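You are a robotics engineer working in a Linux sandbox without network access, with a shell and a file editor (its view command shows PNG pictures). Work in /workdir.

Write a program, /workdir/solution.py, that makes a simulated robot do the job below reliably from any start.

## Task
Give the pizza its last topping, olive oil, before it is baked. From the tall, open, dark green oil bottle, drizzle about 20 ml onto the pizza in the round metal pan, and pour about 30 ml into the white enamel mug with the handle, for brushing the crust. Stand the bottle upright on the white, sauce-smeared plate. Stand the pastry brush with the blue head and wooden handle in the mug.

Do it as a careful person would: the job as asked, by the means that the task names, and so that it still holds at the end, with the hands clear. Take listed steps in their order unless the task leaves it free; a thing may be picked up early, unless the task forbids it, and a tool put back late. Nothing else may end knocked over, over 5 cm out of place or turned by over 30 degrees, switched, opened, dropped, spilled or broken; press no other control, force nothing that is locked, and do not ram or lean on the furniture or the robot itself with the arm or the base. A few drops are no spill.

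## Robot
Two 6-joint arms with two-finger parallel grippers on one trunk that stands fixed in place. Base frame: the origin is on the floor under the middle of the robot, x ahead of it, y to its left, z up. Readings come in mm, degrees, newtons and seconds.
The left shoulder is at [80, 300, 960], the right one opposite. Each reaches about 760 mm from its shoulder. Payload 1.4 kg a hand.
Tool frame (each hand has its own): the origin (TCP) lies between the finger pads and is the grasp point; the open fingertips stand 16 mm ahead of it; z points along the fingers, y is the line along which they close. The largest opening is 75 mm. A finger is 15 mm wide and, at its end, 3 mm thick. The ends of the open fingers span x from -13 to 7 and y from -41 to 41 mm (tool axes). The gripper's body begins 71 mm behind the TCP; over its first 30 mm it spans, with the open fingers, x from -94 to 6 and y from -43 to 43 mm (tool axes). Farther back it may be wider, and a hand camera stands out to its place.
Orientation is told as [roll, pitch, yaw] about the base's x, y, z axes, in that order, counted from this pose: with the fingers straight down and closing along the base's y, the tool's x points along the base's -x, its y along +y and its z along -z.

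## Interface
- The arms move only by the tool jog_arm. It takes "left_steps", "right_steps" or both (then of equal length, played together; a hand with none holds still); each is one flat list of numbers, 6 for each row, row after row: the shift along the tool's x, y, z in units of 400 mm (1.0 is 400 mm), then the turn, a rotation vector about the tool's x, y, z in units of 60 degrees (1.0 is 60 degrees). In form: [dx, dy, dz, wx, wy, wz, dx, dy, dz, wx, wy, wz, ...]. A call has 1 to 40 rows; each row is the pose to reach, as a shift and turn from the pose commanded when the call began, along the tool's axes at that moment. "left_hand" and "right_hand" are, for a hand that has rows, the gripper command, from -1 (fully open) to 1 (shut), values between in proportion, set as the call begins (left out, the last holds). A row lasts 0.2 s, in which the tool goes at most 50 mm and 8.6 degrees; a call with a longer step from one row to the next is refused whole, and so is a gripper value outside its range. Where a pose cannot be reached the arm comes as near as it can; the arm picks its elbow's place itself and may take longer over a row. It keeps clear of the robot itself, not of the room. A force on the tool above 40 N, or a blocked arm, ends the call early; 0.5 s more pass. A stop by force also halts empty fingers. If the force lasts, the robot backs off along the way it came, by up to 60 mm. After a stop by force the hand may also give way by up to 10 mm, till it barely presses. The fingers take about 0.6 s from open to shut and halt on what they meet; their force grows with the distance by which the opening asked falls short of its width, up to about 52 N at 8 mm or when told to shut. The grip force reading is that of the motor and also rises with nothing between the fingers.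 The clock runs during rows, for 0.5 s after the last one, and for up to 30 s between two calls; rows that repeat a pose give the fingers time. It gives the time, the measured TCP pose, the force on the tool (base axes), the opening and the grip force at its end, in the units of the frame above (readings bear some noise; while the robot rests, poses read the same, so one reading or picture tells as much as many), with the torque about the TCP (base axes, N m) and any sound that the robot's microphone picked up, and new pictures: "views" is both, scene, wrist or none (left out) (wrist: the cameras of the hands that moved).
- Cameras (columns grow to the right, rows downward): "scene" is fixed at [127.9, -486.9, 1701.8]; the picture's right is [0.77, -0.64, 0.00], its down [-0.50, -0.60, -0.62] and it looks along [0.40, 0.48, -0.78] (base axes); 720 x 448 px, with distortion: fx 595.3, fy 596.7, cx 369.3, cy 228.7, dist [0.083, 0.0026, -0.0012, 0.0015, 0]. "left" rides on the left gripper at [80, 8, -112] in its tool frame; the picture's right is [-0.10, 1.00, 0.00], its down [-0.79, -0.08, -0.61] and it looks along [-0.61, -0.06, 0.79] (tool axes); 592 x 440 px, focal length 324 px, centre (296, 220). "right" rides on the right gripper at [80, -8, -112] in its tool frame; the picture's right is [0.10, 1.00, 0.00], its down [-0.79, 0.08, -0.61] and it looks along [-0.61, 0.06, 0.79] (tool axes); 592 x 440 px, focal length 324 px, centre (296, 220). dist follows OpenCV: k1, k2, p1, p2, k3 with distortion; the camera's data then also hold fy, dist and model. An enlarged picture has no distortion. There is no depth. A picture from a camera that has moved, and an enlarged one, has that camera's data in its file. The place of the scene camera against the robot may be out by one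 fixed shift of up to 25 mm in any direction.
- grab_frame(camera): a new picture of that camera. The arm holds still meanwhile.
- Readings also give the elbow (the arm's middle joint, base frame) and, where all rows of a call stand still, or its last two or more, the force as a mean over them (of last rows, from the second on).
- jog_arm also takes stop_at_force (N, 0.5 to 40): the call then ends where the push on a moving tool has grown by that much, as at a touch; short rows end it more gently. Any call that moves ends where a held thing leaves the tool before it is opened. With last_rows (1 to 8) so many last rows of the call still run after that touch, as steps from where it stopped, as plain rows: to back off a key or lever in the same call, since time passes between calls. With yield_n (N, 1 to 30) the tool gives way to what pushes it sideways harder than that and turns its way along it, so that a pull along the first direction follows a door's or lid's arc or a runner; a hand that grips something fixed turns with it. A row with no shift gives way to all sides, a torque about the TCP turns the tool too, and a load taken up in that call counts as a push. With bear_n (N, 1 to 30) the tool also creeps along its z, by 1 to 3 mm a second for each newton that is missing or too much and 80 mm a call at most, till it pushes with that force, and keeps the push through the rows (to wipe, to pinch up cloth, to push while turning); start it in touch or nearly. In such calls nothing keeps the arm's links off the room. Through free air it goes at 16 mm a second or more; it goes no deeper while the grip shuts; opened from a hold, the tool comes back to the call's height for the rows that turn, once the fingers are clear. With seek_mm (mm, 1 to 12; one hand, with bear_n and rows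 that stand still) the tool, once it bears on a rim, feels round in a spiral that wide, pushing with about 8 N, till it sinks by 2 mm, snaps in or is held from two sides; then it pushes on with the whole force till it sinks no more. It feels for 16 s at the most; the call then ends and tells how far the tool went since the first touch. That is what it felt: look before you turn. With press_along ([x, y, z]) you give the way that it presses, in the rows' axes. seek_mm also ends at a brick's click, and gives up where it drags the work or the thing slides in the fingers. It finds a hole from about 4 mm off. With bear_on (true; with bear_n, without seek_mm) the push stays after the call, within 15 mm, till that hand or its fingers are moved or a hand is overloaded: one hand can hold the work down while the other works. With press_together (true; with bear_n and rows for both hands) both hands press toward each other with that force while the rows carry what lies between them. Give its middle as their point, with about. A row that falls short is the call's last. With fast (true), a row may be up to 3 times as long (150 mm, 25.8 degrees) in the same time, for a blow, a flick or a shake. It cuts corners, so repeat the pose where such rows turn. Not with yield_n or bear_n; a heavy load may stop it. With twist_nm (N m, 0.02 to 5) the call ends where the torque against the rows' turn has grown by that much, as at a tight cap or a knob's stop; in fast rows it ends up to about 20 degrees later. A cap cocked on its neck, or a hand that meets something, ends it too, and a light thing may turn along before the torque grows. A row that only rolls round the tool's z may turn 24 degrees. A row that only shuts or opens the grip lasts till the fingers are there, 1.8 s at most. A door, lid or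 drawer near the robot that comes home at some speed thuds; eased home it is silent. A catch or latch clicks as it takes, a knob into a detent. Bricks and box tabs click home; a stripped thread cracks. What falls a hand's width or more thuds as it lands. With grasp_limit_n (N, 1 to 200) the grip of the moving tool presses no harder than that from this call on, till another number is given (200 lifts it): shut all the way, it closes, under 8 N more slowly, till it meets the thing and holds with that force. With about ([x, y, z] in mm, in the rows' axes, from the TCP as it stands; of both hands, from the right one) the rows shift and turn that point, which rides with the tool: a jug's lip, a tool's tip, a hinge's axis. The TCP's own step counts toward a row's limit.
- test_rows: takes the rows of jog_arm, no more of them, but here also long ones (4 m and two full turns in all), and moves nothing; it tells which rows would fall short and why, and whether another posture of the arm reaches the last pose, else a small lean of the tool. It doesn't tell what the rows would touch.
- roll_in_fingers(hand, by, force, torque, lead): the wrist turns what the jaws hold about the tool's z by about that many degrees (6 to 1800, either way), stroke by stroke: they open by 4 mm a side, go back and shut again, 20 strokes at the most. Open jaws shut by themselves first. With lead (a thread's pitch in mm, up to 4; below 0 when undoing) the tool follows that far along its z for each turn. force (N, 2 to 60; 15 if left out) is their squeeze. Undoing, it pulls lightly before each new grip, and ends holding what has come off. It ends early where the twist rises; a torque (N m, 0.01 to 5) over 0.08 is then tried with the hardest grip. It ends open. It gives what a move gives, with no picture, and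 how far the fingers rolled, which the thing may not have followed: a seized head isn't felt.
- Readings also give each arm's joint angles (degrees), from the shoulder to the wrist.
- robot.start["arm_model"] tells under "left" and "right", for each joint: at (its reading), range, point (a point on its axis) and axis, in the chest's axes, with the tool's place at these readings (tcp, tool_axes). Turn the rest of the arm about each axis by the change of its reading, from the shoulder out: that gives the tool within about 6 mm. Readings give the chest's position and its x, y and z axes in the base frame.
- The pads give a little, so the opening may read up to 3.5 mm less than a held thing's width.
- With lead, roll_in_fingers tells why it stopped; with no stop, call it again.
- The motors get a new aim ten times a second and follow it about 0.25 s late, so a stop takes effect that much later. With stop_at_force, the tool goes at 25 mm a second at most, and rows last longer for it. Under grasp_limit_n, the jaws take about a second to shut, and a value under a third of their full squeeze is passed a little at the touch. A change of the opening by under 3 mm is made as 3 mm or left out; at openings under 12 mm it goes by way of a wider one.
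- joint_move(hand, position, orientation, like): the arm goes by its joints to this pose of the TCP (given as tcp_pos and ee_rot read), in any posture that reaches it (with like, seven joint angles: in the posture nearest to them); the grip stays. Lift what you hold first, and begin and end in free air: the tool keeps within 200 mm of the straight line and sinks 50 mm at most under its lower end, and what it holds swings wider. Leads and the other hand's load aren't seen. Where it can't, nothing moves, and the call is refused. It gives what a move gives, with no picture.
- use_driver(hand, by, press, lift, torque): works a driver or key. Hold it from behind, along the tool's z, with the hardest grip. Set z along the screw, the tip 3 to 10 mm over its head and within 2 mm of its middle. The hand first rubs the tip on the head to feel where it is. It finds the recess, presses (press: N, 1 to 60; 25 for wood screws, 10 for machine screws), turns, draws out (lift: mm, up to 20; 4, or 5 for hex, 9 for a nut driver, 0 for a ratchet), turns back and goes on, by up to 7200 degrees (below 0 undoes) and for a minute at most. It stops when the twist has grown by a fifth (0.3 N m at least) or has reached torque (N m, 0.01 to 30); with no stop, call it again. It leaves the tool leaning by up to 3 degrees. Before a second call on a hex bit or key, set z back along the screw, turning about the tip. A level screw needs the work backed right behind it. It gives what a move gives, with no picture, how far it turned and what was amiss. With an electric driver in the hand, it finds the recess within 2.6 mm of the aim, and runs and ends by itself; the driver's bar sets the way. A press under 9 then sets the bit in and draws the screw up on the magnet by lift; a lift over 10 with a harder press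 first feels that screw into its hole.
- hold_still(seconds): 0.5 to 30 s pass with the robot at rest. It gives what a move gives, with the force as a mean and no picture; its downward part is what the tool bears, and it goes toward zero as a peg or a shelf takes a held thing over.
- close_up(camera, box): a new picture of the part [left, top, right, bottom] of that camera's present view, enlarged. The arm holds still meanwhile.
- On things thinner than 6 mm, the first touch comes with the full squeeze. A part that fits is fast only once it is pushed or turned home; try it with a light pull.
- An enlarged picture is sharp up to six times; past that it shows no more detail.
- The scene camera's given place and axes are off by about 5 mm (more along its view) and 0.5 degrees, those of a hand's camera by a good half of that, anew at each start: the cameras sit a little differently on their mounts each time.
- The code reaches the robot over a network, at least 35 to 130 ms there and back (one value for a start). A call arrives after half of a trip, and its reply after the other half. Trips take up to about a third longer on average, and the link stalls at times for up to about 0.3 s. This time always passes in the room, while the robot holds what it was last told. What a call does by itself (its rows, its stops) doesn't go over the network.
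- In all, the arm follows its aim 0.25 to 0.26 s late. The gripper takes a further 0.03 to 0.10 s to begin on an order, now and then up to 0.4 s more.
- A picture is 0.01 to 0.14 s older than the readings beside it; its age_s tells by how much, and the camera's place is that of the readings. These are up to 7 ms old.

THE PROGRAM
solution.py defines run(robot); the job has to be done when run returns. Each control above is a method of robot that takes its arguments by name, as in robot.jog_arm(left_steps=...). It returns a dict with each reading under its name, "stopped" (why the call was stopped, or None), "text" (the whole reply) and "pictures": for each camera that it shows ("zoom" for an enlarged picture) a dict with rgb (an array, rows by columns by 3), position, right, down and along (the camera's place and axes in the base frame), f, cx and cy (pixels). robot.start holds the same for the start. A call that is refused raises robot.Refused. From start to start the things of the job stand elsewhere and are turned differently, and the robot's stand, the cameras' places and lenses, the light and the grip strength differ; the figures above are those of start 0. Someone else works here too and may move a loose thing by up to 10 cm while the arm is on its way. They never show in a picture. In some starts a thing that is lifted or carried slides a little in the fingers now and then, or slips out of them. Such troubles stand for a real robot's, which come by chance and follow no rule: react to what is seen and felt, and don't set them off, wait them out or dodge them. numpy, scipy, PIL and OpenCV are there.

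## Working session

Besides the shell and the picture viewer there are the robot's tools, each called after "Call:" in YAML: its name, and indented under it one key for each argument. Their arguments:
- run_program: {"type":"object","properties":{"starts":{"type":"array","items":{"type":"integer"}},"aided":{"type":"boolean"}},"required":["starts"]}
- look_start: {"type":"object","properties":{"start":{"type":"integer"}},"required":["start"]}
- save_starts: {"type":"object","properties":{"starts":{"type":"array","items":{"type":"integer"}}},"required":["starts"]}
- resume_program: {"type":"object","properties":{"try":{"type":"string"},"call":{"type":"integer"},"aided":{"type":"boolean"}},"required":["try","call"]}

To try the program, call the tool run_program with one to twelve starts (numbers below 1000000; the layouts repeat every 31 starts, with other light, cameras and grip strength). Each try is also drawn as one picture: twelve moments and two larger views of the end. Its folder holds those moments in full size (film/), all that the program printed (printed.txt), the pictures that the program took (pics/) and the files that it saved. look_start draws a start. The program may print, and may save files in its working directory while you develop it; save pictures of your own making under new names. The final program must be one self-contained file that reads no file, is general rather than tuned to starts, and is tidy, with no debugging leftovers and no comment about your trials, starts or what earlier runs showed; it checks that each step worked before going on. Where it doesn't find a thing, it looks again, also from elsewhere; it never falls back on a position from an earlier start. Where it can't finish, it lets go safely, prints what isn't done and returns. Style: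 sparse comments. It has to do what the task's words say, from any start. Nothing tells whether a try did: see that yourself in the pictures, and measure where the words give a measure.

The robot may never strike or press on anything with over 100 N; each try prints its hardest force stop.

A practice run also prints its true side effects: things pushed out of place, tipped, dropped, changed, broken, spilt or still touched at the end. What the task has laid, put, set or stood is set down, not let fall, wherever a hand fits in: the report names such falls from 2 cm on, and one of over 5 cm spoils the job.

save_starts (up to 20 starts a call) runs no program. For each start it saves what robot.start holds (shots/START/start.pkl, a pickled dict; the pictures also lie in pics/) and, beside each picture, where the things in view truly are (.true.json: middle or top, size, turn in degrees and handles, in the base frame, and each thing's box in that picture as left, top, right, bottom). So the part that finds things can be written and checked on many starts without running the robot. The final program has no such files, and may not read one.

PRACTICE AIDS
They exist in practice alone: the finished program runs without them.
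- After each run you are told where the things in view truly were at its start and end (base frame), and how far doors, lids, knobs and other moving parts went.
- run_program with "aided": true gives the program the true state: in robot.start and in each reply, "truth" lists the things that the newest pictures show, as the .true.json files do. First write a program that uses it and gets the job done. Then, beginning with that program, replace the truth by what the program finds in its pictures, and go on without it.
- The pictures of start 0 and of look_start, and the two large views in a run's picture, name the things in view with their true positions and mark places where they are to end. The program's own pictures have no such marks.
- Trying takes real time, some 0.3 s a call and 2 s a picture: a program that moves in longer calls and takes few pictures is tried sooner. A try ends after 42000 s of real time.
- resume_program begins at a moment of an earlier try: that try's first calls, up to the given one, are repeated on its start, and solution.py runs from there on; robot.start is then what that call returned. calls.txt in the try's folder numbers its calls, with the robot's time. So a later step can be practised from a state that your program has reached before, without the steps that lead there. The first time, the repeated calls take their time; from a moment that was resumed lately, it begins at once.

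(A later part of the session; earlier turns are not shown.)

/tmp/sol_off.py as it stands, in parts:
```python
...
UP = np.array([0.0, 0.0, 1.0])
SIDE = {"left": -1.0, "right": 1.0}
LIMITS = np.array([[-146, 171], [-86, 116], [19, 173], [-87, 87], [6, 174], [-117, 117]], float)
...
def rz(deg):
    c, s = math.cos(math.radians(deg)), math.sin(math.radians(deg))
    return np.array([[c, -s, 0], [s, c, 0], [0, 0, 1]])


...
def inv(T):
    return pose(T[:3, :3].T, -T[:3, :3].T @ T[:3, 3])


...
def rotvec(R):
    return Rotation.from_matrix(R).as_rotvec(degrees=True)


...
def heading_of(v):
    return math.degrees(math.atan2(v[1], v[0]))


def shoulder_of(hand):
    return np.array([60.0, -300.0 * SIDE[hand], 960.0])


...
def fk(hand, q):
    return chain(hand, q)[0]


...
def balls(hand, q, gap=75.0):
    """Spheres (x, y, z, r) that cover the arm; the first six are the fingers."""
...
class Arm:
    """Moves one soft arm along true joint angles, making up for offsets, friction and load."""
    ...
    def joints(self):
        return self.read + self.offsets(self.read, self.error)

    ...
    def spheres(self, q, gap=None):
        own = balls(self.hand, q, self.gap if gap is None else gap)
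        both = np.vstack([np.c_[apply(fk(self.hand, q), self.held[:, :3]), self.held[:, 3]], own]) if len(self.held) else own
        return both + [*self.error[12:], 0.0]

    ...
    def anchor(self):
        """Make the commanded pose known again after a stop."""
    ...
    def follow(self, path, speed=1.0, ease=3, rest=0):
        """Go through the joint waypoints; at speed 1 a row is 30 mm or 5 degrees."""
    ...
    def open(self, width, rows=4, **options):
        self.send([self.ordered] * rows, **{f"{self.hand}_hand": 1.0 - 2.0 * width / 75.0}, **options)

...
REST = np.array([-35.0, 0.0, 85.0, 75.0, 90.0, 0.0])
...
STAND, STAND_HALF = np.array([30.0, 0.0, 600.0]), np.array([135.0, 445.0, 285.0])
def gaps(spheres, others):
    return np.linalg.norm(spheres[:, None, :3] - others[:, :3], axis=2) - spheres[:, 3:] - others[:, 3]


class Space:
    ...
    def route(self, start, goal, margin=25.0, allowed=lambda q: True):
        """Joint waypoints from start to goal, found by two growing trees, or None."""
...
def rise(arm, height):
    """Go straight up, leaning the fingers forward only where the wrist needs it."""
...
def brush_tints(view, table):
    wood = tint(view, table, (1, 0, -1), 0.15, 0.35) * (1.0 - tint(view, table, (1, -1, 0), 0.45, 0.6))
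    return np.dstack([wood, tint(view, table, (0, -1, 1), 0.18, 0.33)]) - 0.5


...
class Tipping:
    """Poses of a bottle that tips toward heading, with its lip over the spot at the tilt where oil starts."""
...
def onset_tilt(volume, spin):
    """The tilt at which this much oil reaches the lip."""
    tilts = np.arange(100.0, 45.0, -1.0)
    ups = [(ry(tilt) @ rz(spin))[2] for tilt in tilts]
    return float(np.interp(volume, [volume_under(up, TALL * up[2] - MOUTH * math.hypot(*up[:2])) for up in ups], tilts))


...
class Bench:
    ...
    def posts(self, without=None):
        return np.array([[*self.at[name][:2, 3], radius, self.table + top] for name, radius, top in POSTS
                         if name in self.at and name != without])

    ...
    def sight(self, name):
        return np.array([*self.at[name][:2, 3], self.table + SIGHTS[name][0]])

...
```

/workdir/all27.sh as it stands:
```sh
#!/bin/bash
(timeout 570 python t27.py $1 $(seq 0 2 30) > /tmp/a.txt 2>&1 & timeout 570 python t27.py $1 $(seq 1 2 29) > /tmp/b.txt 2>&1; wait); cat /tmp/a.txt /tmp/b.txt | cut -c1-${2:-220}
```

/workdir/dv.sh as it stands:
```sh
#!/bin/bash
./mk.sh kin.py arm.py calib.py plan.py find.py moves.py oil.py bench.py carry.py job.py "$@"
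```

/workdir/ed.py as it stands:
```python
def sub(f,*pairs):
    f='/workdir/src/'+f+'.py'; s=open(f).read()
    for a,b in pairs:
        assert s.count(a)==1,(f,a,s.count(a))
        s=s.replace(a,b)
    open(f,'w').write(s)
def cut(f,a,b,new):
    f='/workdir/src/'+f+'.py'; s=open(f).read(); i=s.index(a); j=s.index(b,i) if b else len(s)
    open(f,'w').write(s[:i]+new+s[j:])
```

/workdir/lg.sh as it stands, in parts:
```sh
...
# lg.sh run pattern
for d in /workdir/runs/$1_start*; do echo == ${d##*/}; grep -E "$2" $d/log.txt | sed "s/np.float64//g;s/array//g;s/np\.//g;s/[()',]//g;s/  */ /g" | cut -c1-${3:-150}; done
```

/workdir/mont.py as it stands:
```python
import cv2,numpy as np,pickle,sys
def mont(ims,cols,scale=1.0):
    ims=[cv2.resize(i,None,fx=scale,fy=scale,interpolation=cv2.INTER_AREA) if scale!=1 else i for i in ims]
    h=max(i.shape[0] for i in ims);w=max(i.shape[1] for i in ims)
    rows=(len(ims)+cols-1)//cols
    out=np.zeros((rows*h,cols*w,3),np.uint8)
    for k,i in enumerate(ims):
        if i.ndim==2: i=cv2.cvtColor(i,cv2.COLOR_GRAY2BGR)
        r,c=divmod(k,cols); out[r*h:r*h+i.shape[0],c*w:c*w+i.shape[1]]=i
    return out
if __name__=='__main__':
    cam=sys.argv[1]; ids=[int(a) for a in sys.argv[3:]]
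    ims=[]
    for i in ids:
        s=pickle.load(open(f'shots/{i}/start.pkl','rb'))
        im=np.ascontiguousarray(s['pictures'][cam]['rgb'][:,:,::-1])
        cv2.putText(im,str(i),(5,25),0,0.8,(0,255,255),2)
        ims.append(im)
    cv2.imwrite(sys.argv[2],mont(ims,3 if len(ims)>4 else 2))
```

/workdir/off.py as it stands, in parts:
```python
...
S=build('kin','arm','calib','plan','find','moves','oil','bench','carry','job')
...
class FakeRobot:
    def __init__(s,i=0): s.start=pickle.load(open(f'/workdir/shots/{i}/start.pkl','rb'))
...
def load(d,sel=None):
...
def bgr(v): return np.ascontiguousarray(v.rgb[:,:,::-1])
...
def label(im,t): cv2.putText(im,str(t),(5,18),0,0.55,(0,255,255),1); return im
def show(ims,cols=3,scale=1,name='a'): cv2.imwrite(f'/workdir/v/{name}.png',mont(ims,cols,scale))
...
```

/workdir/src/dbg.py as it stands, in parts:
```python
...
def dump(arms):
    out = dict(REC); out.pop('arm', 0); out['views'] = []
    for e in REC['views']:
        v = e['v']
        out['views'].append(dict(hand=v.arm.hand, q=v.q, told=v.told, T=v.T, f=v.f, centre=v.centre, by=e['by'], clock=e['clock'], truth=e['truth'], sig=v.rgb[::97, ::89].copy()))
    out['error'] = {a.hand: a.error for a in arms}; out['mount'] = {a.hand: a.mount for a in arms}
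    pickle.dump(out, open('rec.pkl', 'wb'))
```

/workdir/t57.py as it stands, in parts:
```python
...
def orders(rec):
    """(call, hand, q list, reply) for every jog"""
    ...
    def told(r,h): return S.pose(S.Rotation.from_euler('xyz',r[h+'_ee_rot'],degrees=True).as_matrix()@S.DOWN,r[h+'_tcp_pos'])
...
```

```bash
cd /workdir; cat > src/x10.py <<'E'


def run(robot):
    import pickle
    arms = [Arm(robot, h) for h in SIDE]
    for a in arms: rise(a, 1085.0)
    for a in sorted(arms, key=lambda arm: -abs(arm.told[1, 3])): a.follow([REST])
    rng = np.random.default_rng(0); out = []
    def clear(h, q):
        s = balls(h, q, 75); p, r = s[:, :3], s[:, 3]
        stand = np.linalg.norm(np.maximum(abs(p[:-3] - STAND) - STAND_HALF, 0), axis=1) - r[:-3]
        return min(stand.min(), (np.hypot(p[:, 0] + 50, p[:, 1]) - r).min() - 40, gaps(s[:-10], s[-4:]).min() + 10, (np.linalg.norm(p[:-7] - shoulder_of(h), axis=1) - r[:-7]).min() - 55), (p[:, 2] - r).min()
    for a, count in zip(arms, (150, 250)):
        n = 0
        while n < count:
            q = rng.uniform(LIMITS[:, 0] + 4, LIMITS[:, 1] - 4); q[0] = rng.uniform(-100, 130); q[4] = rng.uniform(15, 165)
            c, z = clear(a.hand, q)
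            if not -50 < c < 5 or z < 770: continue
            Q = a.ordered + np.outer(1 - (1 - np.arange(1, 41) / 40) ** 1.5, q - a.ordered)
            if min(clear(a.hand, x)[1] for x in Q[::4]) < 760: continue
            steps = []
            for x in Q:
                D = inv(a.sent) @ fk(a.hand, x); steps += [*(D[:3, 3] / 400.0), *(rotvec(D[:3, :3]) / 60.0)]
            try: t = robot.test_rows(**{a.hand + '_steps': [float(v) for v in steps]})['text']
            except robot.Refused as e: t = 'REFUSED ' + str(e)
            out.append((a.hand, Q, t)); n += 1
    pickle.dump(out, open('probe.pkl', 'wb'))
E
./dv.sh x10.py
```

```text
1825 ../solution.py
```

Call:
run_program:
  starts: [0]
  aided: true

```text
start 0: the program ran to its end; ended at 65 s after 404 calls; force stops 0; side effects: none; picture: runs/016_start0/film.png
truly, at the start (base frame, mm): olive oil bottle middle [521.0, -288.0, 884.0], turned -53.0 degrees; pizza pan middle [691.0, 57.0, 763.0], turned 90.0 degrees; enamel mug middle [405.0, -54.0, 780.0], turned -98.0 degrees; side plate middle [682.0, -250.0, 750.0], turned -179.0 degrees; pastry brush middle [547.0, 371.0, 746.0], turned -113.0 degrees; mug top [407.0, -39.0, 744.0], turned -98.0 degrees; large glass bowl middle [440.0, 580.0, 779.0], turned 90.0 degrees; garlic slice middle [546.0, 111.0, 755.0], turned 90.0 degrees; green pepper strip middle [596.0, 165.0, 761.0], turned 90.0 degrees; red pepper strip middle [587.0, 139.0, 756.0], turned 90.0 degrees; red pepper strip middle [557.0, 92.0, 756.0], turned 90.0 degrees; green pepper strip middle [580.0, 86.0, 759.0], turned 90.0 degrees; green pepper strip middle [553.0, 46.0, 757.0], turned 90.0 degrees
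truly, at the end (base frame, mm): olive oil bottle middle [521.0, -288.0, 884.0], turned -53.0 degrees; pizza pan middle [691.0, 57.0, 763.0], turned 90.0 degrees; enamel mug middle [405.0, -54.0, 780.0], turned -98.0 degrees; side plate middle [682.0, -250.0, 750.0], turned -179.0 degrees; pastry brush middle [547.0, 371.0, 746.0], turned -113.0 degrees; mug top [407.0, -39.0, 744.0], turned -98.0 degrees; large glass bowl middle [440.0, 580.0, 779.0], turned 90.0 degrees; green pepper strip middle [405.0, 772.0, 776.0], turned 91.0 degrees; green pepper strip middle [436.0, 784.0, 784.0], turned 90.0 degrees; green pepper strip middle [414.0, 784.0, 778.0], turned 90.0 degrees; red pepper strip middle [428.0, 796.0, 787.0], turned 89.0 degrees; green pepper strip middle [417.0, 810.0, 783.0], turned 89.0 degrees; green pepper strip middle [423.0, 798.0, 778.0], turned 89.0 degrees
```

```bash
cd /workdir; cat > t58.py <<'E'
from t57 import *
import collections
P=pickle.load(open('runs/016_start0/probe.pkl','rb'))
print(collections.Counter(re.sub(r'[\d.-]+','#',t)[:110] for h,Q,t in P).most_common(9))
print(next(t for h,Q,t in P if 'body' in t))
E
python t58.py
```

```text
[('every row is in reach', 54), ('right hand would fall short: row #, #, #, #, #, #, #, #, #, #, #, #, #, #, #, # (row #: the arm would meet the', 17), ("right hand would fall short: row #, #, #, #, #, #, #, #, #, #, #, # (row #: the arm would meet the robot's bod", 17), ("right hand would fall short: row #, #, #, #, #, #, #, #, #, #, #, #, # (row #: the arm would meet the robot's ", 16), ('right hand would fall short: row #, #, #, #, #, #, #, #, #, #, #, #, #, #, # (row #: the arm would meet the ro', 13), ('right hand would fall short: row #, #, #, #, #, #, #, #, #, #, #, #, #, # (row #: the arm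 would meet the robot', 13), ("left hand would fall short: row #, #, #, #, #, #, #, #, #, #, #, #, #, # (row #: the arm would meet the robot'", 11), ("right hand would fall short: row #, #, #, # (row #: the arm would meet the robot's body; short by # mm and # d", 11), ("right hand would fall short: row #, #, #, #, #, #, # (row #: the arm would meet the robot's body; short by # m", 10)]
left hand would fall short: row 27, 28, 29, 30, 31, 32, 33, 34, 35, 36, 37, 38, 39, 40 (row 27: the arm would meet the robot's body; short by 6.0 mm and 2.0 degrees; no clear posture reaches the last pose from here)
```

```bash
cd /workdir; cat > t58.py <<'E'
from t57 import *
import collections
P=pickle.load(open('runs/016_start0/probe.pkl','rb'))
def cl(h,q):
    s=S.balls(h,q,75); p,r=s[:,:3],s[:,3]
    a=[np.linalg.norm(np.maximum(abs(p[:-3]-S.STAND)-S.STAND_HALF,0),axis=1)-r[:-3],np.hypot(p[:,0]+50,p[:,1])-r-40,(S.gaps(s[:-10],s[-4:])+10).min(1),np.linalg.norm(p[:-7]-S.shoulder_of(h),axis=1)-r[:-7]]
    return np.array([x.min() for x in a]),[int(x.argmin()) for x in a],p
B=[];OK=[]
for h,Q,t in P:
    m=re.search(r'\(row (\d+): ([^;]*);',t)
    k=int(m[1])-1 if m else 40
    OK+=[(h,q) for q in Q[:k]]
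    if m and 'body' in m[2]: B.append((h,Q[k],Q[max(0,k-1)]))
if __name__=='__main__':
  print(collections.Counter((re.search(r'\(row (\d+): ([^;]*);',t) or [0,0,t[:40]])[2] for h,Q,t in P))
  R=[(cl(h,q),h,q) for h,q,_ in B]
  print(np.histogram([c[0][:3].min() for c,h,q in R],[-99,-30,-20,-10,0,10,20,30,40,60,999])[0])
  for (c,i,p),h,q in sorted(R,key=lambda r:-r[0][0][:3].min())[:45]: print(h[0],q.round(),c.round(),i,p[i[int((c-[0,0,0,50]).argmin())]].round())
E
python t58.py
```

```text
Counter({"the arm would meet the robot's body": 271, 'every row is in reach': 54, 'the arm would meet the other arm': 38, 'the arm is stretched': 14, 'joint 4 at its end (1 is at the shoulder)': 11, 'joint 6 at its end (1 is at the shoulder)': 8, "the arm can't take that pose from this posture": 4})
[ 4 58 74 58  7 15 11 21 18  5]
r [-59. -38.  73. -51.  49. -36.] [230.  89. 228. 397.] [23, 23, 13, 19] [ -13. -177. 1167.]
l [-43. -31.  46. -31.  31. -23.] [250.  62. 238. 444.] [23, 6, 13, 19] [ -42.  124. 1573.]
l [-69. -39.  51.  12.  72.  67.] [227.  61. 233. 435.] [23, 18, 13, 19] [  -4.  133. 1466.]
l [ 67.  -6.  92. -30.  31.   3.] [286.  61. 238. 362.] [23, 5, 13, 19] [  71.  -38. 1327.]
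l [ 83.  15.  36.  -4. 131.  77.] [278.  60. 239. 468.] [23, 13, 13, 19] [  92.   10. 1465.]
r [-72. -32.  46. -20.  87. -66.] [246.  59. 238. 442.] [23, 17, 13, 19] [   6. -129. 1503.]
r [ 82.  -7.  55.  40.  89. -84.] [285.  56. 215. 441.] [23, 6, 13, 19] [  68.   -7. 1391.]
r [-39. -53.  75. -32.  37. -32.] [183.  55. 237. 389.] [23, 7, 13, 19] [ -83. -112. 1510.]
r [-60. -39.  46.  13.  81.  48.] [229.  51. 232. 440.] [23, 18, 13, 19] [ -37. -130. 1466.]
r [ 76.   9.  53. -36.  76.  12.] [284.  50. 234. 449.] [23, 4, 13, 19] [  59.   40. 1536.]
r [-66. -49.  81. -49.  54.  23.] [197.  50. 229. 377.] [23, 23, 13, 19] [ -13. -136. 1134.]
r [-58. -52.  78. -32.  26.  -6.] [185.  49. 238. 382.] [23, 23, 13, 19] [ -40. -141. 1122.]
l [ 84.  36.  71.  61.  32. -53.] [ 48.  51. 196. 373.] [16, 21, 13, 16] [122. -92. 957.]
r [-50. -57.  89. -41.  56.  55.] [166.  47. 233. 355.] [23, 6, 13, 19] [ -28. -106. 1477.]
l [ 73. -41. 148. -27.  61. -62.] [204.  47. 164. 161.] [5, 7, 13, 19] [  45.   52. 1133.]
l [ -9. -29. 145.  37. 119.  11.] [ 59. 191.  45.  56.] [16, 23, 16, 16] [137. 321. 968.]
r [-44. -67.  82.  14.  48. -78.] [125.  44. 233. 367.] [23, 7, 13, 19] [ -36. -105. 1454.]
l [-48. -49.  55.  -2.  94. -10.] [196.  44. 237. 426.] [23, 7, 13, 19] [ -52.  106. 1552.]
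r [ 85.  25.  46. -42.  91.  62.] [263.  44. 232. 461.] [23, 20, 13, 19] [  85.  -13. 1304.]
l [ 87. -10.  60.  10. 107.  -1.] [283.  43. 234. 432.] [23, 5, 13, 19] [  59.   -8. 1498.]
l [ 72. -13.  70.  48.  53. -57.] [280.  42. 209. 413.] [23, 7, 13, 19] [  43.   46. 1346.]
r [-63. -53.  70.  13. 130.  67.] [184.  41. 233. 400.] [23, 23, 13, 19] [ -26. -131. 1121.]
r [ 77.   0.  74. -44.  77. -10.] [287.  40. 231. 410.] [23, 6, 13, 19] [  52.    5. 1490.]
l [-53. -31.  41. -25.  75.  48.] [250.  39. 238. 448.] [23, 7, 13, 19] [ -46.  101. 1578.]
l [-76. -51.  63.  77.  81. -54.] [188.  39. 177. 339.] [23, 20, 13, 5] [  15.  113. 1314.]
r [-78. -54.  76.   5. 101.   1.] [177.  37. 236. 386.] [23, 23, 13, 19] [  18. -110. 1114.]
l [-72. -47. 145.  40. 128.  11.] [82. 53. 37. 49.] [16, 23, 16, 16] [ 66. 366. 991.]
r [ 34. -44. 138.  76.  99.  46.] [ 45. 174.  36.  60.] [1, 16, 5, 3] [ 135. -287.  970.]
r [ 93. -75. 162.  54. 133. -79.] [ 35. 151.  39.  56.] [6, 17, 13, 12] [  81. -229. 1021.]
r [-50. -43.  53.  -9.  76.  56.] [215.  35. 238. 430.] [23, 4, 13, 19] [ -14.  -95. 1573.]
r [ 88.  22.  38. -29. 105.  61.] [268.  35. 237. 468.] [23, 19, 13, 19] [  73.   -3. 1382.]
r [-56. -61.  92. -36.  71.  33.] [151.  34. 235. 344.] [23, 23, 13, 19] [ -59. -126. 1088.]
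l [ -5.  -5. 144.  38.  68.  -9.] [ 34. 227.  47.  58.] [16, 23, 16, 16] [139. 316. 943.]
l [ 93. -57. 145.  64.  97.  70.] [33. 89. 54. 56.] [0, 5, 4, 4] [ 64. 221. 983.]
r [ 88.  18.  39. -52. 103. -79.] [274.  33. 227. 466.] [23, 19, 13, 19] [  68.  -24. 1394.]
r [-50. -48.  58. -14.  90.  33.] [201.  32. 239. 422.] [23, 6, 13, 19] [ -83.  -89. 1550.]
r [ 89.   8.  43.   7. 148. -80.] [284.  32. 194. 459.] [23, 13, 16, 19] [  62.  -24. 1457.]
r [71. -0. 30. 60. 57. -8.] [287.  31. 161. 411.] [23, 2, 16, 16] [  37.  -16. 1427.]
r [-37.  -5. 149.  74.  42.  63.] [ 31. 227.  41.  48.] [8, 23, 5, 7] [ 128. -309.  945.]
l [-58. -60.  87. -47. 101. -34.] [155.  31. 230. 358.] [23, 17, 13, 19] [ -58.  113. 1390.]
l [ 50. -19. 139.  68. 147.  54.] [ 61. 188.  31.  48.] [16, 20, 16, 16] [ 92. 236. 970.]
l [ 76. -55. 142.  76. 114. -72.] [ 63. 152.  30.  50.] [1, 17, 5, 7] [  73.  245. 1005.]
r [-29. -27. 143.  77.  50. -82.] [ 34. 159.  30.  59.] [0, 23, 4, 4] [ 135. -275.  990.]
r [ 63. -36. 143.  73.  44. -58.] [ 30. 114.  35.  46.] [1, 7, 16, 16] [ 124. -273.  971.]
l [-49. -45.  47.   2.  69. -34.] [209.  30. 237. 438.] [23, 9, 13, 19] [ -44.   96. 1523.]
```

```bash
cd /workdir; cat > t59.py <<'E'
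from t58 import *
import itertools
rec=pickle.load(open('runs/015_start24/rec.pkl','rb')); rec['start']=24
BB=[(h,q,75) for h,q,_ in B]
for i,h,Q,r in orders(rec):
    if 'out of reach' in r['text']: BB.append((h,Q[int(re.findall(r'row (\d+)',r['text'])[0])-1],62))
def sp(h,q,g): 
    s=S.balls(h,q,g); s[:,1]*=-S.SIDE[h]; return s
SB=np.array([sp(*x) for x in BB]); SO=np.array([sp(h,q,75) for h,q in OK[::5]])
def terms(s,px,R,sx,z0,z1,Rs):
    p,r=s[...,:3],s[...,3]
    stand=(np.linalg.norm(np.maximum(abs(p[:,:-3]-S.STAND)-S.STAND_HALF,0),axis=2)-r[:,:-3]).min(1)
    pole=(np.hypot(p[...,0]-px,p[...,1])-r).min(1)-R
    own=(np.linalg.norm(p[:,:-10,None]-p[:,None,-4:],axis=3)-r[:,:-10,None]-r[:,None,-4:]).min((1,2))+10
    c=p[:,:-7]-[sx,300,0]; c[...,2]-=np.clip(c[...,2],z0,z1); sh=(np.linalg.norm(c,axis=2)-r[:,:-7]).min(1)-Rs
    return np.c_[stand,pole,own,sh]
t=terms(SB,0,60,70,900,980,50); k=t.argmin(1); print(np.bincount(k))
for px in (-30,-15,0,10,20):
    u=terms(SB,px,0,70,900,980,50)[k==1,1]; print('pole',px,np.percentile(u,[0,10,50,90,97,100]))
for sx,z0,z1 in itertools.product((60,80),(880,960),(960,990,1020)):
    u=terms(SB,0,60,sx,z0,z1,0)[k==3,3]; print('sh',sx,z0,z1,np.percentile(u,[0,10,50,90,97,100]))
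print('stand',np.percentile(t[k==0,0],[0,10,50,90,97,100]),'own',np.percentile(t[k==2,2],[0,10,50,90,97,100]))
for j in np.argsort(-t.min(1))[:14]: print(BB[j][1].round(),t[j].round())
E
python t59.py
```

```text
[113 125   5  35]
pole -30 [-16.6   0.2  28.4  80.2  93.1 125.7]
pole -15 [-31.5 -12.6  20.5  80.1  92.  125. ]
pole 0 [-45.9 -20.7  14.   84.3  93.6 125.5]
pole 10 [-46.3 -24.   10.6  86.3  95.3 126.5]
pole 20 [-46.2 -29.    6.3  89.1 101.8 128.1]
sh 60 880 960 [39.6 45.8 51.7 58.8 59.8 59.9]
sh 60 880 990 [18.7 26.9 46.4 55.5 56.5 57.7]
sh 60 880 1020 [-3.4  9.3 46.4 55.5 56.5 57.7]
sh 60 960 960 [39.6 46.1 52.7 58.9 59.9 60.4]
sh 60 960 990 [18.7 26.9 47.8 56.5 58.3 60.4]
sh 60 960 1020 [-3.4  9.3 47.8 56.5 58.3 60.4]
sh 80 880 960 [26.5 31.2 38.7 53.6 56.7 57.5]
sh 80 880 990 [10.5 18.9 34.2 41.  43.9 54.4]
sh 80 880 1020 [-11.    1.1  33.5  41.   43.9  54.4]
sh 80 960 960 [28.6 31.2 39.3 53.6 56.7 57.5]
sh 80 960 990 [10.5 18.9 34.4 42.  49.  54.4]
sh 80 960 1020 [-11.    1.1  33.5  42.   49.   54.4]
stand [-26.  -24.  -15.1  -5.5  -2.1   2.9] own [-14.  -12.1  -7.6  -6.1  -5.8  -5.7]
[-59. -38.  73. -51.  49. -36.] [230.  65. 228. 328.]
[-43. -31.  46. -31.  31. -23.] [250.  49. 238. 376.]
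[-48. -49.  55.  -2.  94. -10.] [196.  36. 237. 361.]
[-60. -39.  46.  13.  81.  48.] [229.  35. 232. 373.]
[-69. -39.  51.  12.  72.  67.] [227.  33. 233. 367.]
[-58. -52.  78. -32.  26.  -6.] [185.  32. 238. 315.]
[-39. -53.  75. -32.  37. -32.] [183.  31. 237. 323.]
[-44. -67.  82.  14.  48. -78.] [125.  29. 233. 305.]
[-53. -62.  71.  45. 127.  59.] [147.  28. 211. 331.]
[-72. -32.  46. -20.  87. -66.] [246.  28. 238. 374.]
[-52. -61.  58.  41. 118. -64.] [152.  26. 215. 356.]
[-66. -49.  81. -49.  54.  23.] [197.  25. 229. 309.]
[-52. -62.  56.  51. 123.  12.] [149.  25. 186. 287.]
[-56. -61.  92. -36.  71.  33.] [151.  24. 235. 278.]
```

```bash
cd /workdir; cat >> t59.py <<'E'
print('---')
from scipy.optimize import least_squares
sel=SB[(t[:,[0,2,3]].min(1)>25)]
def box(s,x):
    p,r=s[...,:3],s[...,3]; return (np.linalg.norm(np.maximum(abs(p[...,:2]-[x[0],0])-abs(x[1:3]),0),axis=2)-r).min(1)-x[3]
for x0 in ([0,30,60,30],[-50,10,10,80]):
    f=least_squares(lambda x:box(sel,x),x0,loss='soft_l1',f_scale=10); u=box(sel,f.x); print(len(sel),f.x,np.percentile(u,[0,10,50,90,97,100]))
for j in np.argsort(-u)[:6].tolist()+np.argsort(u)[:4].tolist():
    p,r=sel[j,:,:3],sel[j,:,3]; d=np.linalg.norm(np.maximum(abs(p[...,:2]-[f.x[0],0])-abs(f.x[1:3]),0),axis=1)-r; print(u[j].round(),d.argmin(),sel[j,d.argmin()].round())
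E
python t59.py | sed -n '/---/,$p'
```

```text
---
113 [  3.1 100.3 223.2 -51.5] [-0.5 -0.5 -0.5  3.5  3.5  9.5]
113 [  55.7 -152.9  224.9  -51.5] [-0.5 -0.5 -0.5  3.5  3.5  9.5]
9.0 13 [  42.  193. 1234.   42.]
3.0 19 [  95.  172. 1176.   48.]
3.0 19 [  89.  204. 1144.   48.]
3.0 19 [  60.  204. 1117.   48.]
3.0 19 [  70.  168. 1228.   48.]
3.0 19 [  39.  223. 1144.   48.]
-1.0 20 [  63.  160. 1322.   52.]
-1.0 20 [  44.  123. 1157.   52.]
-1.0 20 [ -20.  171. 1240.   52.]
-1.0 21 [ -96.   99. 1205.   52.]
```

```bash
cd /workdir; cat > t60.py <<'E'
import io,contextlib
with contextlib.redirect_stdout(io.StringIO()): from t59 import *
R=[]
for cx,hx,hy,tilt in itertools.product(range(-90,21,10),(0,20,40,60),(0,20,40,60),(0,)):
    u=box(sel,np.array([cx,hx,hy,0.])); q=np.percentile(u,[5,50,95,100]); R.append((q[2]-q[0],cx,hx,hy,q))
for r in sorted(R,key=lambda r:r[0])[:4]: print(*r)
_,cx,hx,hy,q=sorted(R,key=lambda r:r[0])[0]; u=box(sel,np.array([cx,hx,hy,0.]))
for j in np.argsort(-u)[:8].tolist()+np.argsort(u)[:5].tolist():
    p,r=sel[j,:,:3],sel[j,:,3]; d=np.linalg.norm(np.maximum(abs(p[...,:2]-[cx,0])-[hx,hy],0),axis=1)-r; print(u[j].round(),d.argmin(),sel[j,d.argmin()].round(),sel[j,23,:3].round())
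E
python t60.py
```

```text
64.88671914595113 -40 40 60 [-31.8 -17.   33.1  65. ]
64.88671914595113 -20 20 60 [-31.8 -16.1  33.1  65. ]
65.92474911965883 -60 60 60 [-32.8 -17.   33.1  65. ]
66.4371158648575 -10 0 60 [-24.4  -5.4  42.   65. ]
65.0 23 [ -13.  177. 1167.   52.] [ -13.  177. 1167.]
45.0 8 [  71.   27. 1421.   26.] [  58.  313. 1222.]
42.0 6 [ -42.  124. 1573.   22.] [ -24.  222. 1187.]
40.0 19 [  88.   61. 1416.   48.] [  70.  212. 1215.]
39.0 3 [  56.  -69. 1332.   17.] [  57.  307. 1223.]
33.0 4 [  59.  -40. 1536.   26.] [  74.  241. 1221.]
33.0 18 [  -4.  133. 1466.   40.] [   7.  162. 1164.]
30.0 6 [  52.   -5. 1490.   22.] [  65.  280. 1224.]
-48.0 19 [  -4.  -56. 1323.   48.] [  34.  156. 1192.]
-36.0 19 [  12.  -54. 1244.   48.] [  46.  194. 1209.]
-35.0 13 [   7.   14. 1226.   42.] [  66.  333. 1219.]
-34.0 13 [   8.  -39. 1247.   42.] [  57.  279. 1224.]
-33.0 13 [   9.  -56. 1327.   42.] [  45.  190. 1208.]
```

```bash
cd /workdir; python - <<'E'
from ed import sub,cut
cut('plan',"    def room(self, q):","    def route(",'''    def body_room(self, s):
        p, r = s[:, :3], s[:, 3]
        stand = np.linalg.norm(np.maximum(abs(p[:-3] - STAND) - STAND_HALF, 0.0), axis=1) - r[:-3]
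        shoulder = np.linalg.norm(p[:-7] - shoulder_of(self.arm.hand), axis=1) - r[:-7] - 57.0
        mast = np.hypot(p[:, 0] + 25.0, p[:, 1]) - r - 70.0
        return min(stand.min(), shoulder.min(), mast.min(), gaps(s[:-10], s[-4:]).min() + 10.0)

    def room(self, q):
        s = self.arm.spheres(q, self.gap)
        p, r = s[:, :3], s[:, 3]
        body, apart = self.body_room(s), gaps(s, self.others).min(initial=999.0)
        room = min(body, apart - 10.0, (p[:, 2] - r)[6 if self.gap else 0:].min() - self.floor,
                   *(2.0 * abs(q - barred).max() - 20.0 for barred in self.arm.barred))
        if len(self.posts):
            aside = np.linalg.norm(p[:, None, :2] - self.posts[:, :2], axis=2) - self.posts[:, 2]
            room = min(room, (np.hypot(np.maximum(aside, 0.0), np.maximum(p[:, 2:] - self.posts[:, 3], 0.0)) - r[:, None]).min())
        if body < 45.0 or apart < 160.0:
            ghost = self.arm.ghost(q)
            room = min(room, self.body_room(ghost), gaps(ghost, self.ghosts).min(initial=999.0) - 3.0)
        return room

''')
sub('arm',("        self.lead, self.trim = np.zeros(6), np.zeros(6)\n        self.aim = self.joints()\n","        self.lead, self.trim, self.barred = np.zeros(6), np.zeros(6), []\n        self.aim = self.joints()\n"),
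("""            self.anchor()
            raise""","""            self.barred += [self.joints()] * ("would meet" in reply["text"])
            self.anchor()
            raise"""))
E
./all27.sh 0 200
```

```text
0 ok r135p20 p0,95,-90 p50,95,-90 p0,95,-90 p25,95,-90 p0,95,-90 m0,103,-75 m0,103,-75 m0,103,-75 m0,103,-75 m0,103,-75 l11p80 gap 39 sim 507 cpu 9
2 ok r135p16 p25,111,-90 p50,111,-90 p25,111,-90 p25,111,-90 p25,111,-90 m0,165,-82 m0,165,-82 m0,165,-82 m0,165,-82 m0,165,-82 l10p90 gap 41 sim 527 cpu 8
4 ok r135p20 p0,95,-90 p50,95,-90 p0,95,-90 p25,95,-90 p0,95,-90 m0,104,-75 m0,104,-75 m0,104,-75 m0,104,-75 m0,104,-75 l10p70 shift brush:True [-60.   0.] 30 l10p90 gap 27 sim 540 cpu 17
6 ok r135p20 p0,95,-90 p50,95,-90 p0,95,-90 p25,95,-90 p0,95,-90 m0,102,-75 m0,102,-75 m0,102,-75 m0,102,-75 m0,102,-75 l10p70 shift brush:True [-60. -30.] 90 l10p90 gap 38 sim 560 cpu 16
8 ok r135p12 p25,94,-90 p50,94,-90 p25,94,-90 p25,94,-90 p25,94,-90 m0,140,-82 m0,140,-82 m0,140,-82 m0,140,-82 m0,140,-82 l10p75 gap 41 sim 495 cpu 10
10 ok r135p20 p20,89,-90 p50,89,-90 p0,89,-90 p25,89,-90 p20,89,-90 m0,109,-75 m0,109,-75 m0,109,-75 m0,109,-75 m0,109,-75 l11p80 gap 35 sim 484 cpu 8
12 ok r135p20 p0,95,-90 p50,95,-90 p0,95,-90 p25,95,-90 p0,95,-90 m0,89,-75 m0,89,-75 m0,89,-75 m0,89,-75 m0,89,-75 l10p90 gap 35 sim 549 cpu 10
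14 ok r135p20 p0,95,-90 p50,95,-90 p0,95,-90 p25,95,-90 p0,95,-90 m0,102,-75 m0,102,-75 m0,102,-75 m0,102,-75 m0,102,-75 l10p75 gap 43 sim 509 cpu 8
16 ok r135p20 p50,94,-90 p50,94,-90 p50,94,-90 p50,94,-90 p50,94,-90 m0,134,-82 m0,134,-82 m0,134,-82 m0,134,-82 m0,134,-82 l10p60 shift brush:True [-120.    0.] 60 l11p80 gap 38 sim 531 cpu 14
18 ok NOWATCH NOWATCH r135p20 p20,92,-90 p50,92,-90 p0,92,-90 p25,92,-90 p20,92,-90 m0,105,-75 m0,105,-75 m0,105,-75 m0,105,-75 m0,105,-75 l10p90 gap 40 sim 509 cpu 18
20 ok r255p55 shift bottle:True [0. 0.] 22 r135p20 p0,95,-90 p50,95,-90 p0,95,-90 p25,95,-90 p0,95,-90 m0,166,-82 m0,166,-82 m0,166,-82 m0,166,-82 m0,166,-82 l10p90 gap 36 sim 549 cpu 10
22 ok r135p20 p45,106,-90 p25,106,-90 p0,106,-90 p25,106,-90 p20,106,-90 m0,92,-75 m0,92,-75 m0,92,-75 m0,92,-75 m0,92,-75 l10p90 gap 36 sim 497 cpu 10
24 ok l135p23 p45,-108,90 p0,-108,90 p0,-108,90 p0,-108,90 p20,-108,90 m0,-80,60 m0,-80,60 m0,-80,60 m0,-80,60 m0,-80,60 l10p90 gap 27 sim 535 cpu 10
26 ok l135p23 p45,-32,82 p20,-32,82 p20,-32,82 p20,-32,82 p20,-32,82 m0,-82,75 m0,-82,75 m0,-82,75 m0,-82,75 m0,-82,75 shift brush:False [0. 0.] 0 l11p80 gap 35 sim 645 cpu 60
28 ok r135p20 p25,99,-90 p50,99,-90 p25,99,-90 p25,99,-90 p25,99,-90 m0,120,-82 m0,120,-82 m0,120,-82 m0,120,-82 m0,120,-82 l10p75 gap 35 sim 486 cpu 6
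30 ok r135p20 p50,94,-90 p50,94,-90 p50,94,-90 p50,94,-90 p50,94,-90 m0,107,-82 m0,107,-82 m0,107,-82 m0,107,-82 m0,107,-82 l10p90 gap 37 sim 517 cpu 9
1 ok r135p20 p70,97,-90 p70,97,-90 p70,97,-90 p70,97,-90 p70,97,-90 m0,132,-82 m0,132,-82 m0,132,-82 m0,132,-82 m0,132,-82 l11p69 shift brush:True [-90.   0.] 30 l11p80 gap 36 sim 522 cpu 18
3 ok r135p23 p0,95,-90 p50,95,-90 p0,95,-90 p25,95,-90 p0,95,-90 m0,143,-75 m0,143,-75 m0,143,-75 m0,143,-75 m0,143,-75 l12p72 gap 36 sim 511 cpu 9
5 ok r135p23 p25,90,-90 p50,90,-90 p25,90,-90 p25,90,-90 p25,90,-90 m0,135,-75 m0,135,-75 m0,135,-75 m0,135,-75 m0,135,-75 l10p70 shift brush:True [-60. -30.] 30 l10p90 gap 42 sim 545 cpu 16
7 ok r135p20 p0,95,-90 p50,95,-90 p0,95,-90 p25,95,-90 p0,95,-90 m0,123,-75 m0,123,-75 m0,123,-75 m0,123,-75 m0,123,-75 l11p69 shift brush:True [-30.   0.] 60 l11p80 gap 41 sim 529 cpu 14
9 ok r135p23 p45,98,-90 p50,98,-90 p0,98,-90 p25,98,-90 p20,98,-90 m0,141,-75 m0,141,-75 m0,141,-75 m0,141,-75 m0,141,-75 l10p75 gap 40 sim 472 cpu 10
11 ok r135p20 p25,99,-90 p50,99,-90 p25,99,-90 p25,99,-90 p25,99,-90 m0,108,-75 m0,108,-75 m0,108,-75 m0,108,-75 m0,108,-75 l10p80 shift brush:True [-30.   0.] 90 l10p90 gap 40 sim 555 cpu 13
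13 ok r135p16 p25,94,-90 p50,94,-90 p25,94,-90 p25,94,-90 p25,94,-90 m0,151,-82 m0,151,-82 m0,151,-82 m0,151,-82 m0,151,-82 l10p80 shift brush:True [0. 0.] 60 l10p90 gap 44 sim 587 cpu 11
15 ok r135p20 p20,101,-90 p50,101,-90 p0,101,-90 p25,101,-90 p20,101,-90 m0,159,-82 m0,159,-82 m0,159,-82 m0,159,-82 m0,159,-82 l10p90 gap 36 sim 519 cpu 10
17 ok r135p20 p0,95,-90 p50,95,-90 p0,95,-90 p25,95,-90 p0,95,-90 m0,104,-75 m0,104,-75 m0,104,-75 m0,104,-75 m0,104,-75 l10p70 shift brush:True [-90.   0.] 60 l10p90 gap 28 sim 559 cpu 12
19 ok r135p20 p0,95,-90 p50,95,-90 p0,95,-90 p25,95,-90 p0,95,-90 m0,103,-82 m0,103,-82 m0,103,-82 m0,103,-82 m0,103,-82 l10p70 shift brush:True [-60.   0.] 90 l10p90 gap 43 sim 548 cpu 15
21 ok r135p20 p0,95,-90 p50,95,-90 p0,95,-90 p25,95,-90 p0,95,-90 m0,167,-82 m0,167,-82 m0,167,-82 m0,167,-82 m0,167,-82 l10p90 gap 36 sim 536 cpu 11
23 ok r135p16 p50,97,-90 p50,97,-90 p50,97,-90 p50,97,-90 p50,97,-90 m0,136,-82 m0,136,-82 m0,136,-82 m0,136,-82 m0,136,-82 l10p90 gap 28 sim 496 cpu 8
25 ok r135p20 p25,99,-90 p50,99,-90 p25,99,-90 p25,99,-90 p25,99,-90 m0,109,-82 m0,109,-82 m0,109,-82 m0,109,-82 m0,109,-82 l10p80 shift brush:True [-30.   0.] 60 l10p90 gap 46 sim 551 cpu 11
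27 ok r135p20 p45,106,-90 p25,106,-90 p0,106,-90 p25,106,-90 p20,106,-90 m0,97,-75 m0,97,-75 m0,97,-75 m0,97,-75 m0,97,-75 l12p72 gap 41 sim 495 cpu 9
29 ok r255p55 shift bottle:True [0. 0.] 22 r135p23 p45,98,-90 p50,98,-90 p0,98,-90 p25,98,-90 p20,98,-90 m0,91,-75 m0,91,-75 m0,91,-75 m0,91,-75 m0,91,-75 l10p90 gap 27 sim 548 cpu 10
```

```bash
cd /workdir; python - <<'E'
from ed import sub,cut
sub('moves',("""    def __init__(self, hand, spot, sweep, heading, spin, onset):
        self.hand, self.spot, self.sweep, self.heading, self.spin, self.onset = hand, spot, sweep, heading, spin, onset
""","""    def __init__(self, hand, spot, aside, sweep, heading, spin, onset):
        self.hand, self.spot, self.aside, self.sweep = hand, spot, aside, sweep
        self.heading, self.spin, self.onset = heading, spin, onset
"""),
("swing = rz(math.degrees(self.sweep * across / np","swing = rz(math.degrees((self.aside + self.sweep * across) / np"),
("onset, wish=0.0, like=None):\n    \"\"\"Ways to pour onto the pizza or into the mug: best toward the other arm, like an earlier way, and wish mm short of the middle.\"\"\"",
 "onset, wish=0.0, aside=0.0, like=None):\n    \"\"\"Ways to pour: best toward the other arm, like an earlier way, and wish mm short of the vessel's middle.\"\"\""),
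("        tip = Tipping(hand, foot - short * out + height * UP, sweep, heading_of(out) + turn - side, side * (1.0 - skew / 90.0), onset)",
 "        spot, spin = foot - short * out + height * UP, side * (1.0 - skew / 90.0)\n        tip = Tipping(hand, spot, aside, sweep, heading_of(out) + turn - side, spin, onset)"),
("((-45.0, 70.0), (-20.0, 70.0), (0.0, 70.0), (25.0, 70.0), (50.0, 70.0), (70.0, 65.0), (90.0, 50.0))","((-45.0, 65.0), (-20.0, 65.0), (0.0, 65.0), (25.0, 65.0), (50.0, 65.0), (70.0, 60.0), (90.0, 45.0))"))
sub('job',("LINES = (-45.0, 50.0, 0.0, 25.0, -20.0)","# The strokes on the pizza: how far short of its middle, and how far aside.\nLINES = np.array([[-45.0, 0.0], [25.0, -45.0], [25.0, 45.0], [50.0, 0.0], [-20.0, -45.0], [-20.0, 45.0]])"),
("onset_tilt(volume, 90.0), line, self.tips","onset_tilt(volume, 90.0), *line, self.tips"))
E
grep -E "find_brush|recognise" runs/015_start2/log.txt | sed "s/np.float64//g;s/array//g;s/np\.//g;s/[()',]//g;s/  */ /g" | grep -i brush | head -8
cat > t61.py <<'E'
from off import *
rec,A,V=load('runs/015_start2'); ims=[]
for n in (65,66):
    v=V[n]; m=S.brush_tints(v,740.)+.5; ims+=[label(bgr(v),v.by),np.uint8(np.dstack([m[...,1],m[...,0],m[...,0]])*255)]
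show(ims,2,1)
E
python t61.py
```

```text
find_brush [501. 424.7 743.2 60. ] 0.61 n18 c40 cpu2.6
recognise brush [501. 424.7 743.2 60. ] n18 c40 cpu2.6
find_brush [499.5 426.1 743.2 60. ] 0.52 n66 c169 cpu0.1
recognise brush None n66 c169 cpu0.1
find_brush [500.5 425.4 743.2 59.5] 0.57 n67 c171 cpu0.3
recognise brush [500.5 425.4 743.2 59.5] n67 c171 cpu0.3
find_brush [500.1 426.1 743.2 60. ] 0.52 n68 c173 cpu0.1
recognise brush None n68 c173 cpu0.1
```

View /workdir/v/a.png

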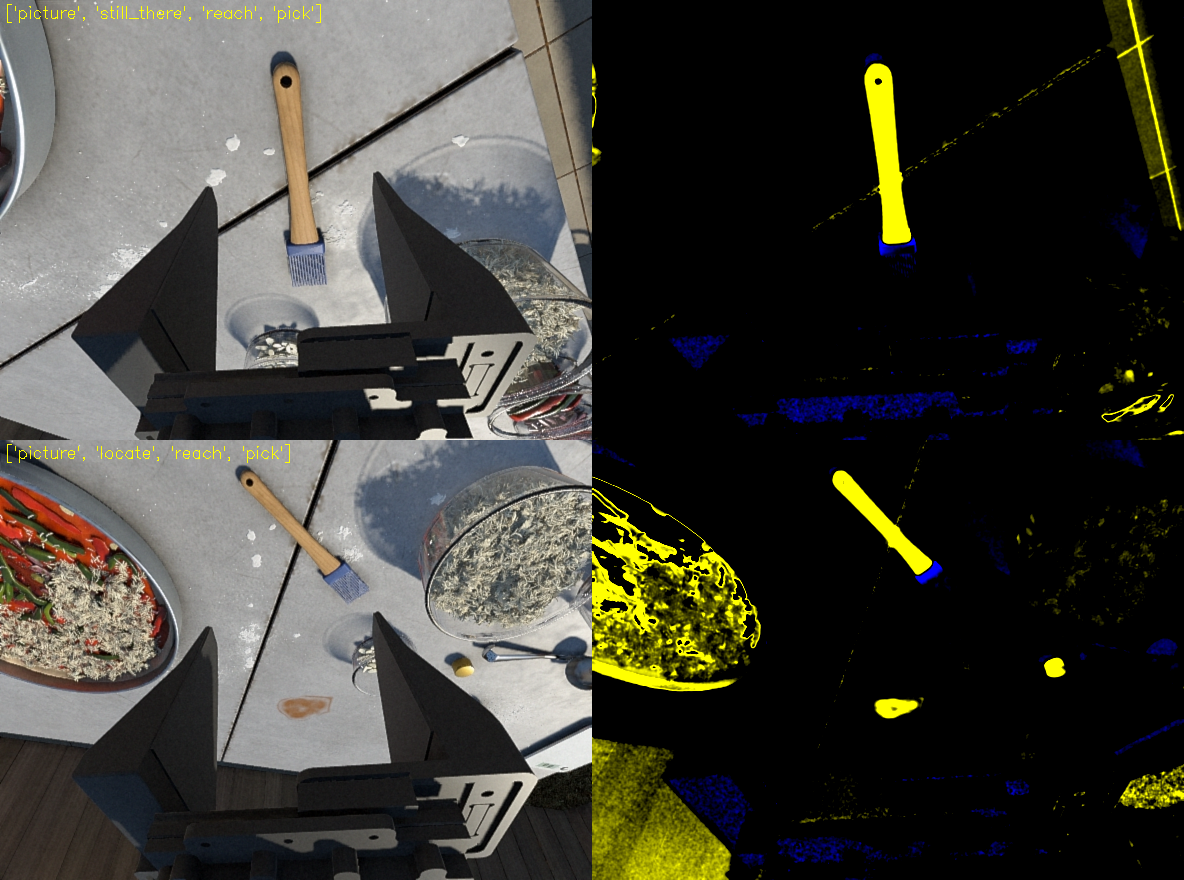

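```bash
cd /workdir; python - <<'E'
from ed import sub,cut
sub('bench',("score > (0.55 if near else 0.33)","score > (0.4 if near else 0.33)"),
("        views, target = [], self.sight(name)\n","        views, target = [], self.sight(name)\n        self.mishaps += 1\n"))
E
for s in 20 26; do echo == $s; cat runs/015_start$s/printed.txt; sed "s/np.float64//g;s/array//g;s/np\.//g;s/[()',]//g;s/  */ /g" runs/015_start$s/log.txt | awk '/^pick.*brush/{p=1} p' | grep -v -E "^(watch|find_brush)" | cut -c1-150 | head -32; done
```

```text
== 20
pan: 20.9 ml of oil
mug: 38.7 ml of oil
Trouble: the left arm was halted: stopped in row 6 (left hand): the held thing left the tool; the commanded pose is now the measured one
Done.
pick left brush True 16.6 n78 c226 cpu0.3
open left 533.9 44.2 [-0.2 -0.2 0.2] n78 c232 cpu0.0
open left 538.3 75.0 [ 0.4 -0.9 1.2] n78 c234 cpu0.0
open right 539.7 74.6 [-0.9 -0.4 -0.4] n78 c235 cpu0.0
open right 541.1 74.6 [-0.9 -0.4 -0.4] n78 c236 cpu0.0
recognise brush [457.6 289.1 745.8 33. ] n79 c240 cpu0.3
recover None n79 c240 cpu0.4
recognise brush [454.6 288.3 745.8 33. ] n80 c242 cpu0.1
glide left 558.3 [398.5 249.3 795.3] [-0.1 2.5 0.4] n80 c243 cpu0.0
settle left 560.3 [398.1 252.5 795.1] [ 0.3 -0.7 0.6] n80 c245 cpu0.0
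recognise brush [457.9 290.7 745.8 33.8] n81 c246 cpu0.1
open left 562.0 44.0 [ 2.4 -1.1 2.6] n81 c247 cpu0.0
glide left 563.8 [401.7 255.6 756.8] [ 0.5 -2.1 -1. ] n81 c248 cpu0.0
glide left 565.0 [402.3 255.8 750.8] [-0.1 -2.3 -3. ] n81 c249 cpu0.0
glide left 566.2 [402.3 255.7 750.4] [-0.1 -2.2 -8.6] n81 c250 cpu0.0
glide left 567.4 [402.4 256.1 750.2] [ -0.2 -2.6 -14.4] n81 c251 cpu0.0
open left 568.9 26.1 [ 1.6 -4.7 -14.4] n81 c252 cpu0.0
glide left 569.9 [400.6 258.2 749.7] [ 1.6 -4.7 -20. ] n81 c253 cpu0.0
open left 571.9 16.9 [ 2.1 -4.8 -20.1] n81 c254 cpu0.0
pick left brush True 16.9 n81 c254 cpu0.2
recognise mug [387.8 118.8 741.1 0. ] n82 c258 cpu0.1
settle left 589.4 [ 375.8 53.7 1035.2] [-0.2 0.7 -0.8] n82 c261 cpu0.0
fit_held_brush [2.8 3. 1.5] [-0. -0.5 -0. ] 0.62 0.83 [379.2 71.8 970. 79.7] [[380.0 70.0 976.0] 77.0 66] n83 c262 cpu0.3
glide left 591.7 [379.8 59.2 988.3] [-2.4 1. -7.8] n83 c263 cpu0.0
settle left 594.7 [377.5 60.5 979.1] [-0. -0.2 1.4] n83 c266 cpu0.0
glide left 597.5 [379.3 61.7 908.7] [-1.6 -0.2 -0.2] n83 c267 cpu0.0
settle left 597.5 [379.3 61.7 908.7] [-1.6 -0.2 -0.2] n83 c267 cpu0.0
open left 599.5 50.4 [-1.2 -0.2 -0.3] n83 c268 cpu0.0
glide left 602.9 [388.2 114.4 960.3] [-1. 1. -2.4] n83 c269 cpu0.0
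open left 604.5 75.0 [-1.1 0.9 -2.5] n83 c270 cpu0.0
brush_in_mug True_ 0.56 n84 c272 cpu0.2
== 26
pan: 18.9 ml of oil
mug: 33.1 ml of oil
Trouble: the left arm was halted: stopped in row 7 (left hand): the held thing left the tool; the commanded pose is now the measured one
Done.
pick left brush True 17.2 n89 c286 cpu4.7
open left 766.2 43.7 [-0.2 0.3 -0.1] n89 c290 cpu0.0
open left 770.5 74.6 [-0.5 0.2 0.8] n89 c292 cpu0.0
open right 771.8 75.0 [ 2.3 -1.9 0.4] n89 c293 cpu0.0
open right 773.2 75.0 [ 2.3 -1.9 0.4] n89 c294 cpu0.0
recognise brush [ 248.2 582.4 744.5 -127.3] n90 c297 cpu0.3
recover None n90 c297 cpu0.4
shift brush False n90 c297 cpu4.0
recognise brush [ 251.2 587.4 744.5 -127.8] n91 c299 cpu0.1
glide left 788.3 [275.2 630.6 795. ] [ 1. -0.6 0.3] n91 c300 cpu0.0
settle left 788.3 [275.2 630.6 795. ] [ 1. -0.6 0.3] n91 c300 cpu0.0
recognise brush [ 267.4 605.2 744.5 -127.8] n92 c301 cpu0.1
pick left brush False 74.6 n92 c302 cpu0.3
shift brush False n92 c302 cpu3.1
recognise brush [ 252.2 585.6 744.5 -127.8] n93 c304 cpu0.1
pick left brush False 74.6 n93 c304 cpu0.1
shift brush False n93 c304 cpu3.2
recognise brush [ 251.6 587.7 744.5 -127.8] n94 c306 cpu0.1
glide left 802.4 [277.1 631.6 796.1] [-0.5 -1.3 -0.8] n94 c307 cpu0.0
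settle left 806.2 [277.4 629.8 793. ] [-0.8 0.5 2.3] n94 c311 cpu0.0
recognise brush None n95 c312 cpu0.1
recognise brush [ 249.5 580.6 744.5 -127.3] n96 c315 cpu0.3
pick left brush False 74.6 n96 c315 cpu0.6
shift brush False n96 c315 cpu3.0
recognise brush [ 251.1 587.1 744.5 -127.5] n97 c317 cpu0.1
glide left 819.1 [276.3 630.4 795.3] [-0.3 -0.6 -0. ] n97 c318 cpu0.0
settle left 819.1 [276.3 630.4 795.3] [-0.3 -0.6 -0. ] n97 c318 cpu0.0
recognise brush [ 253.9 586.7 744.5 -127.5] n98 c319 cpu0.1
open left 820.8 43.7 [-0.4 -0.1 0.7] n98 c320 cpu0.0
glide left 822.6 [281.1 628.9 759.6] [ 0.4 -1.6 -4. ] n98 c321 cpu0.0
glide left 823.7 [280.8 629.1 759.4] [ 0.6 -1.8 -11.8] n98 c322 cpu0.0
open left 825.3 25.7 [ 0.4 -3. -10.1] n98 c323 cpu0.0
```

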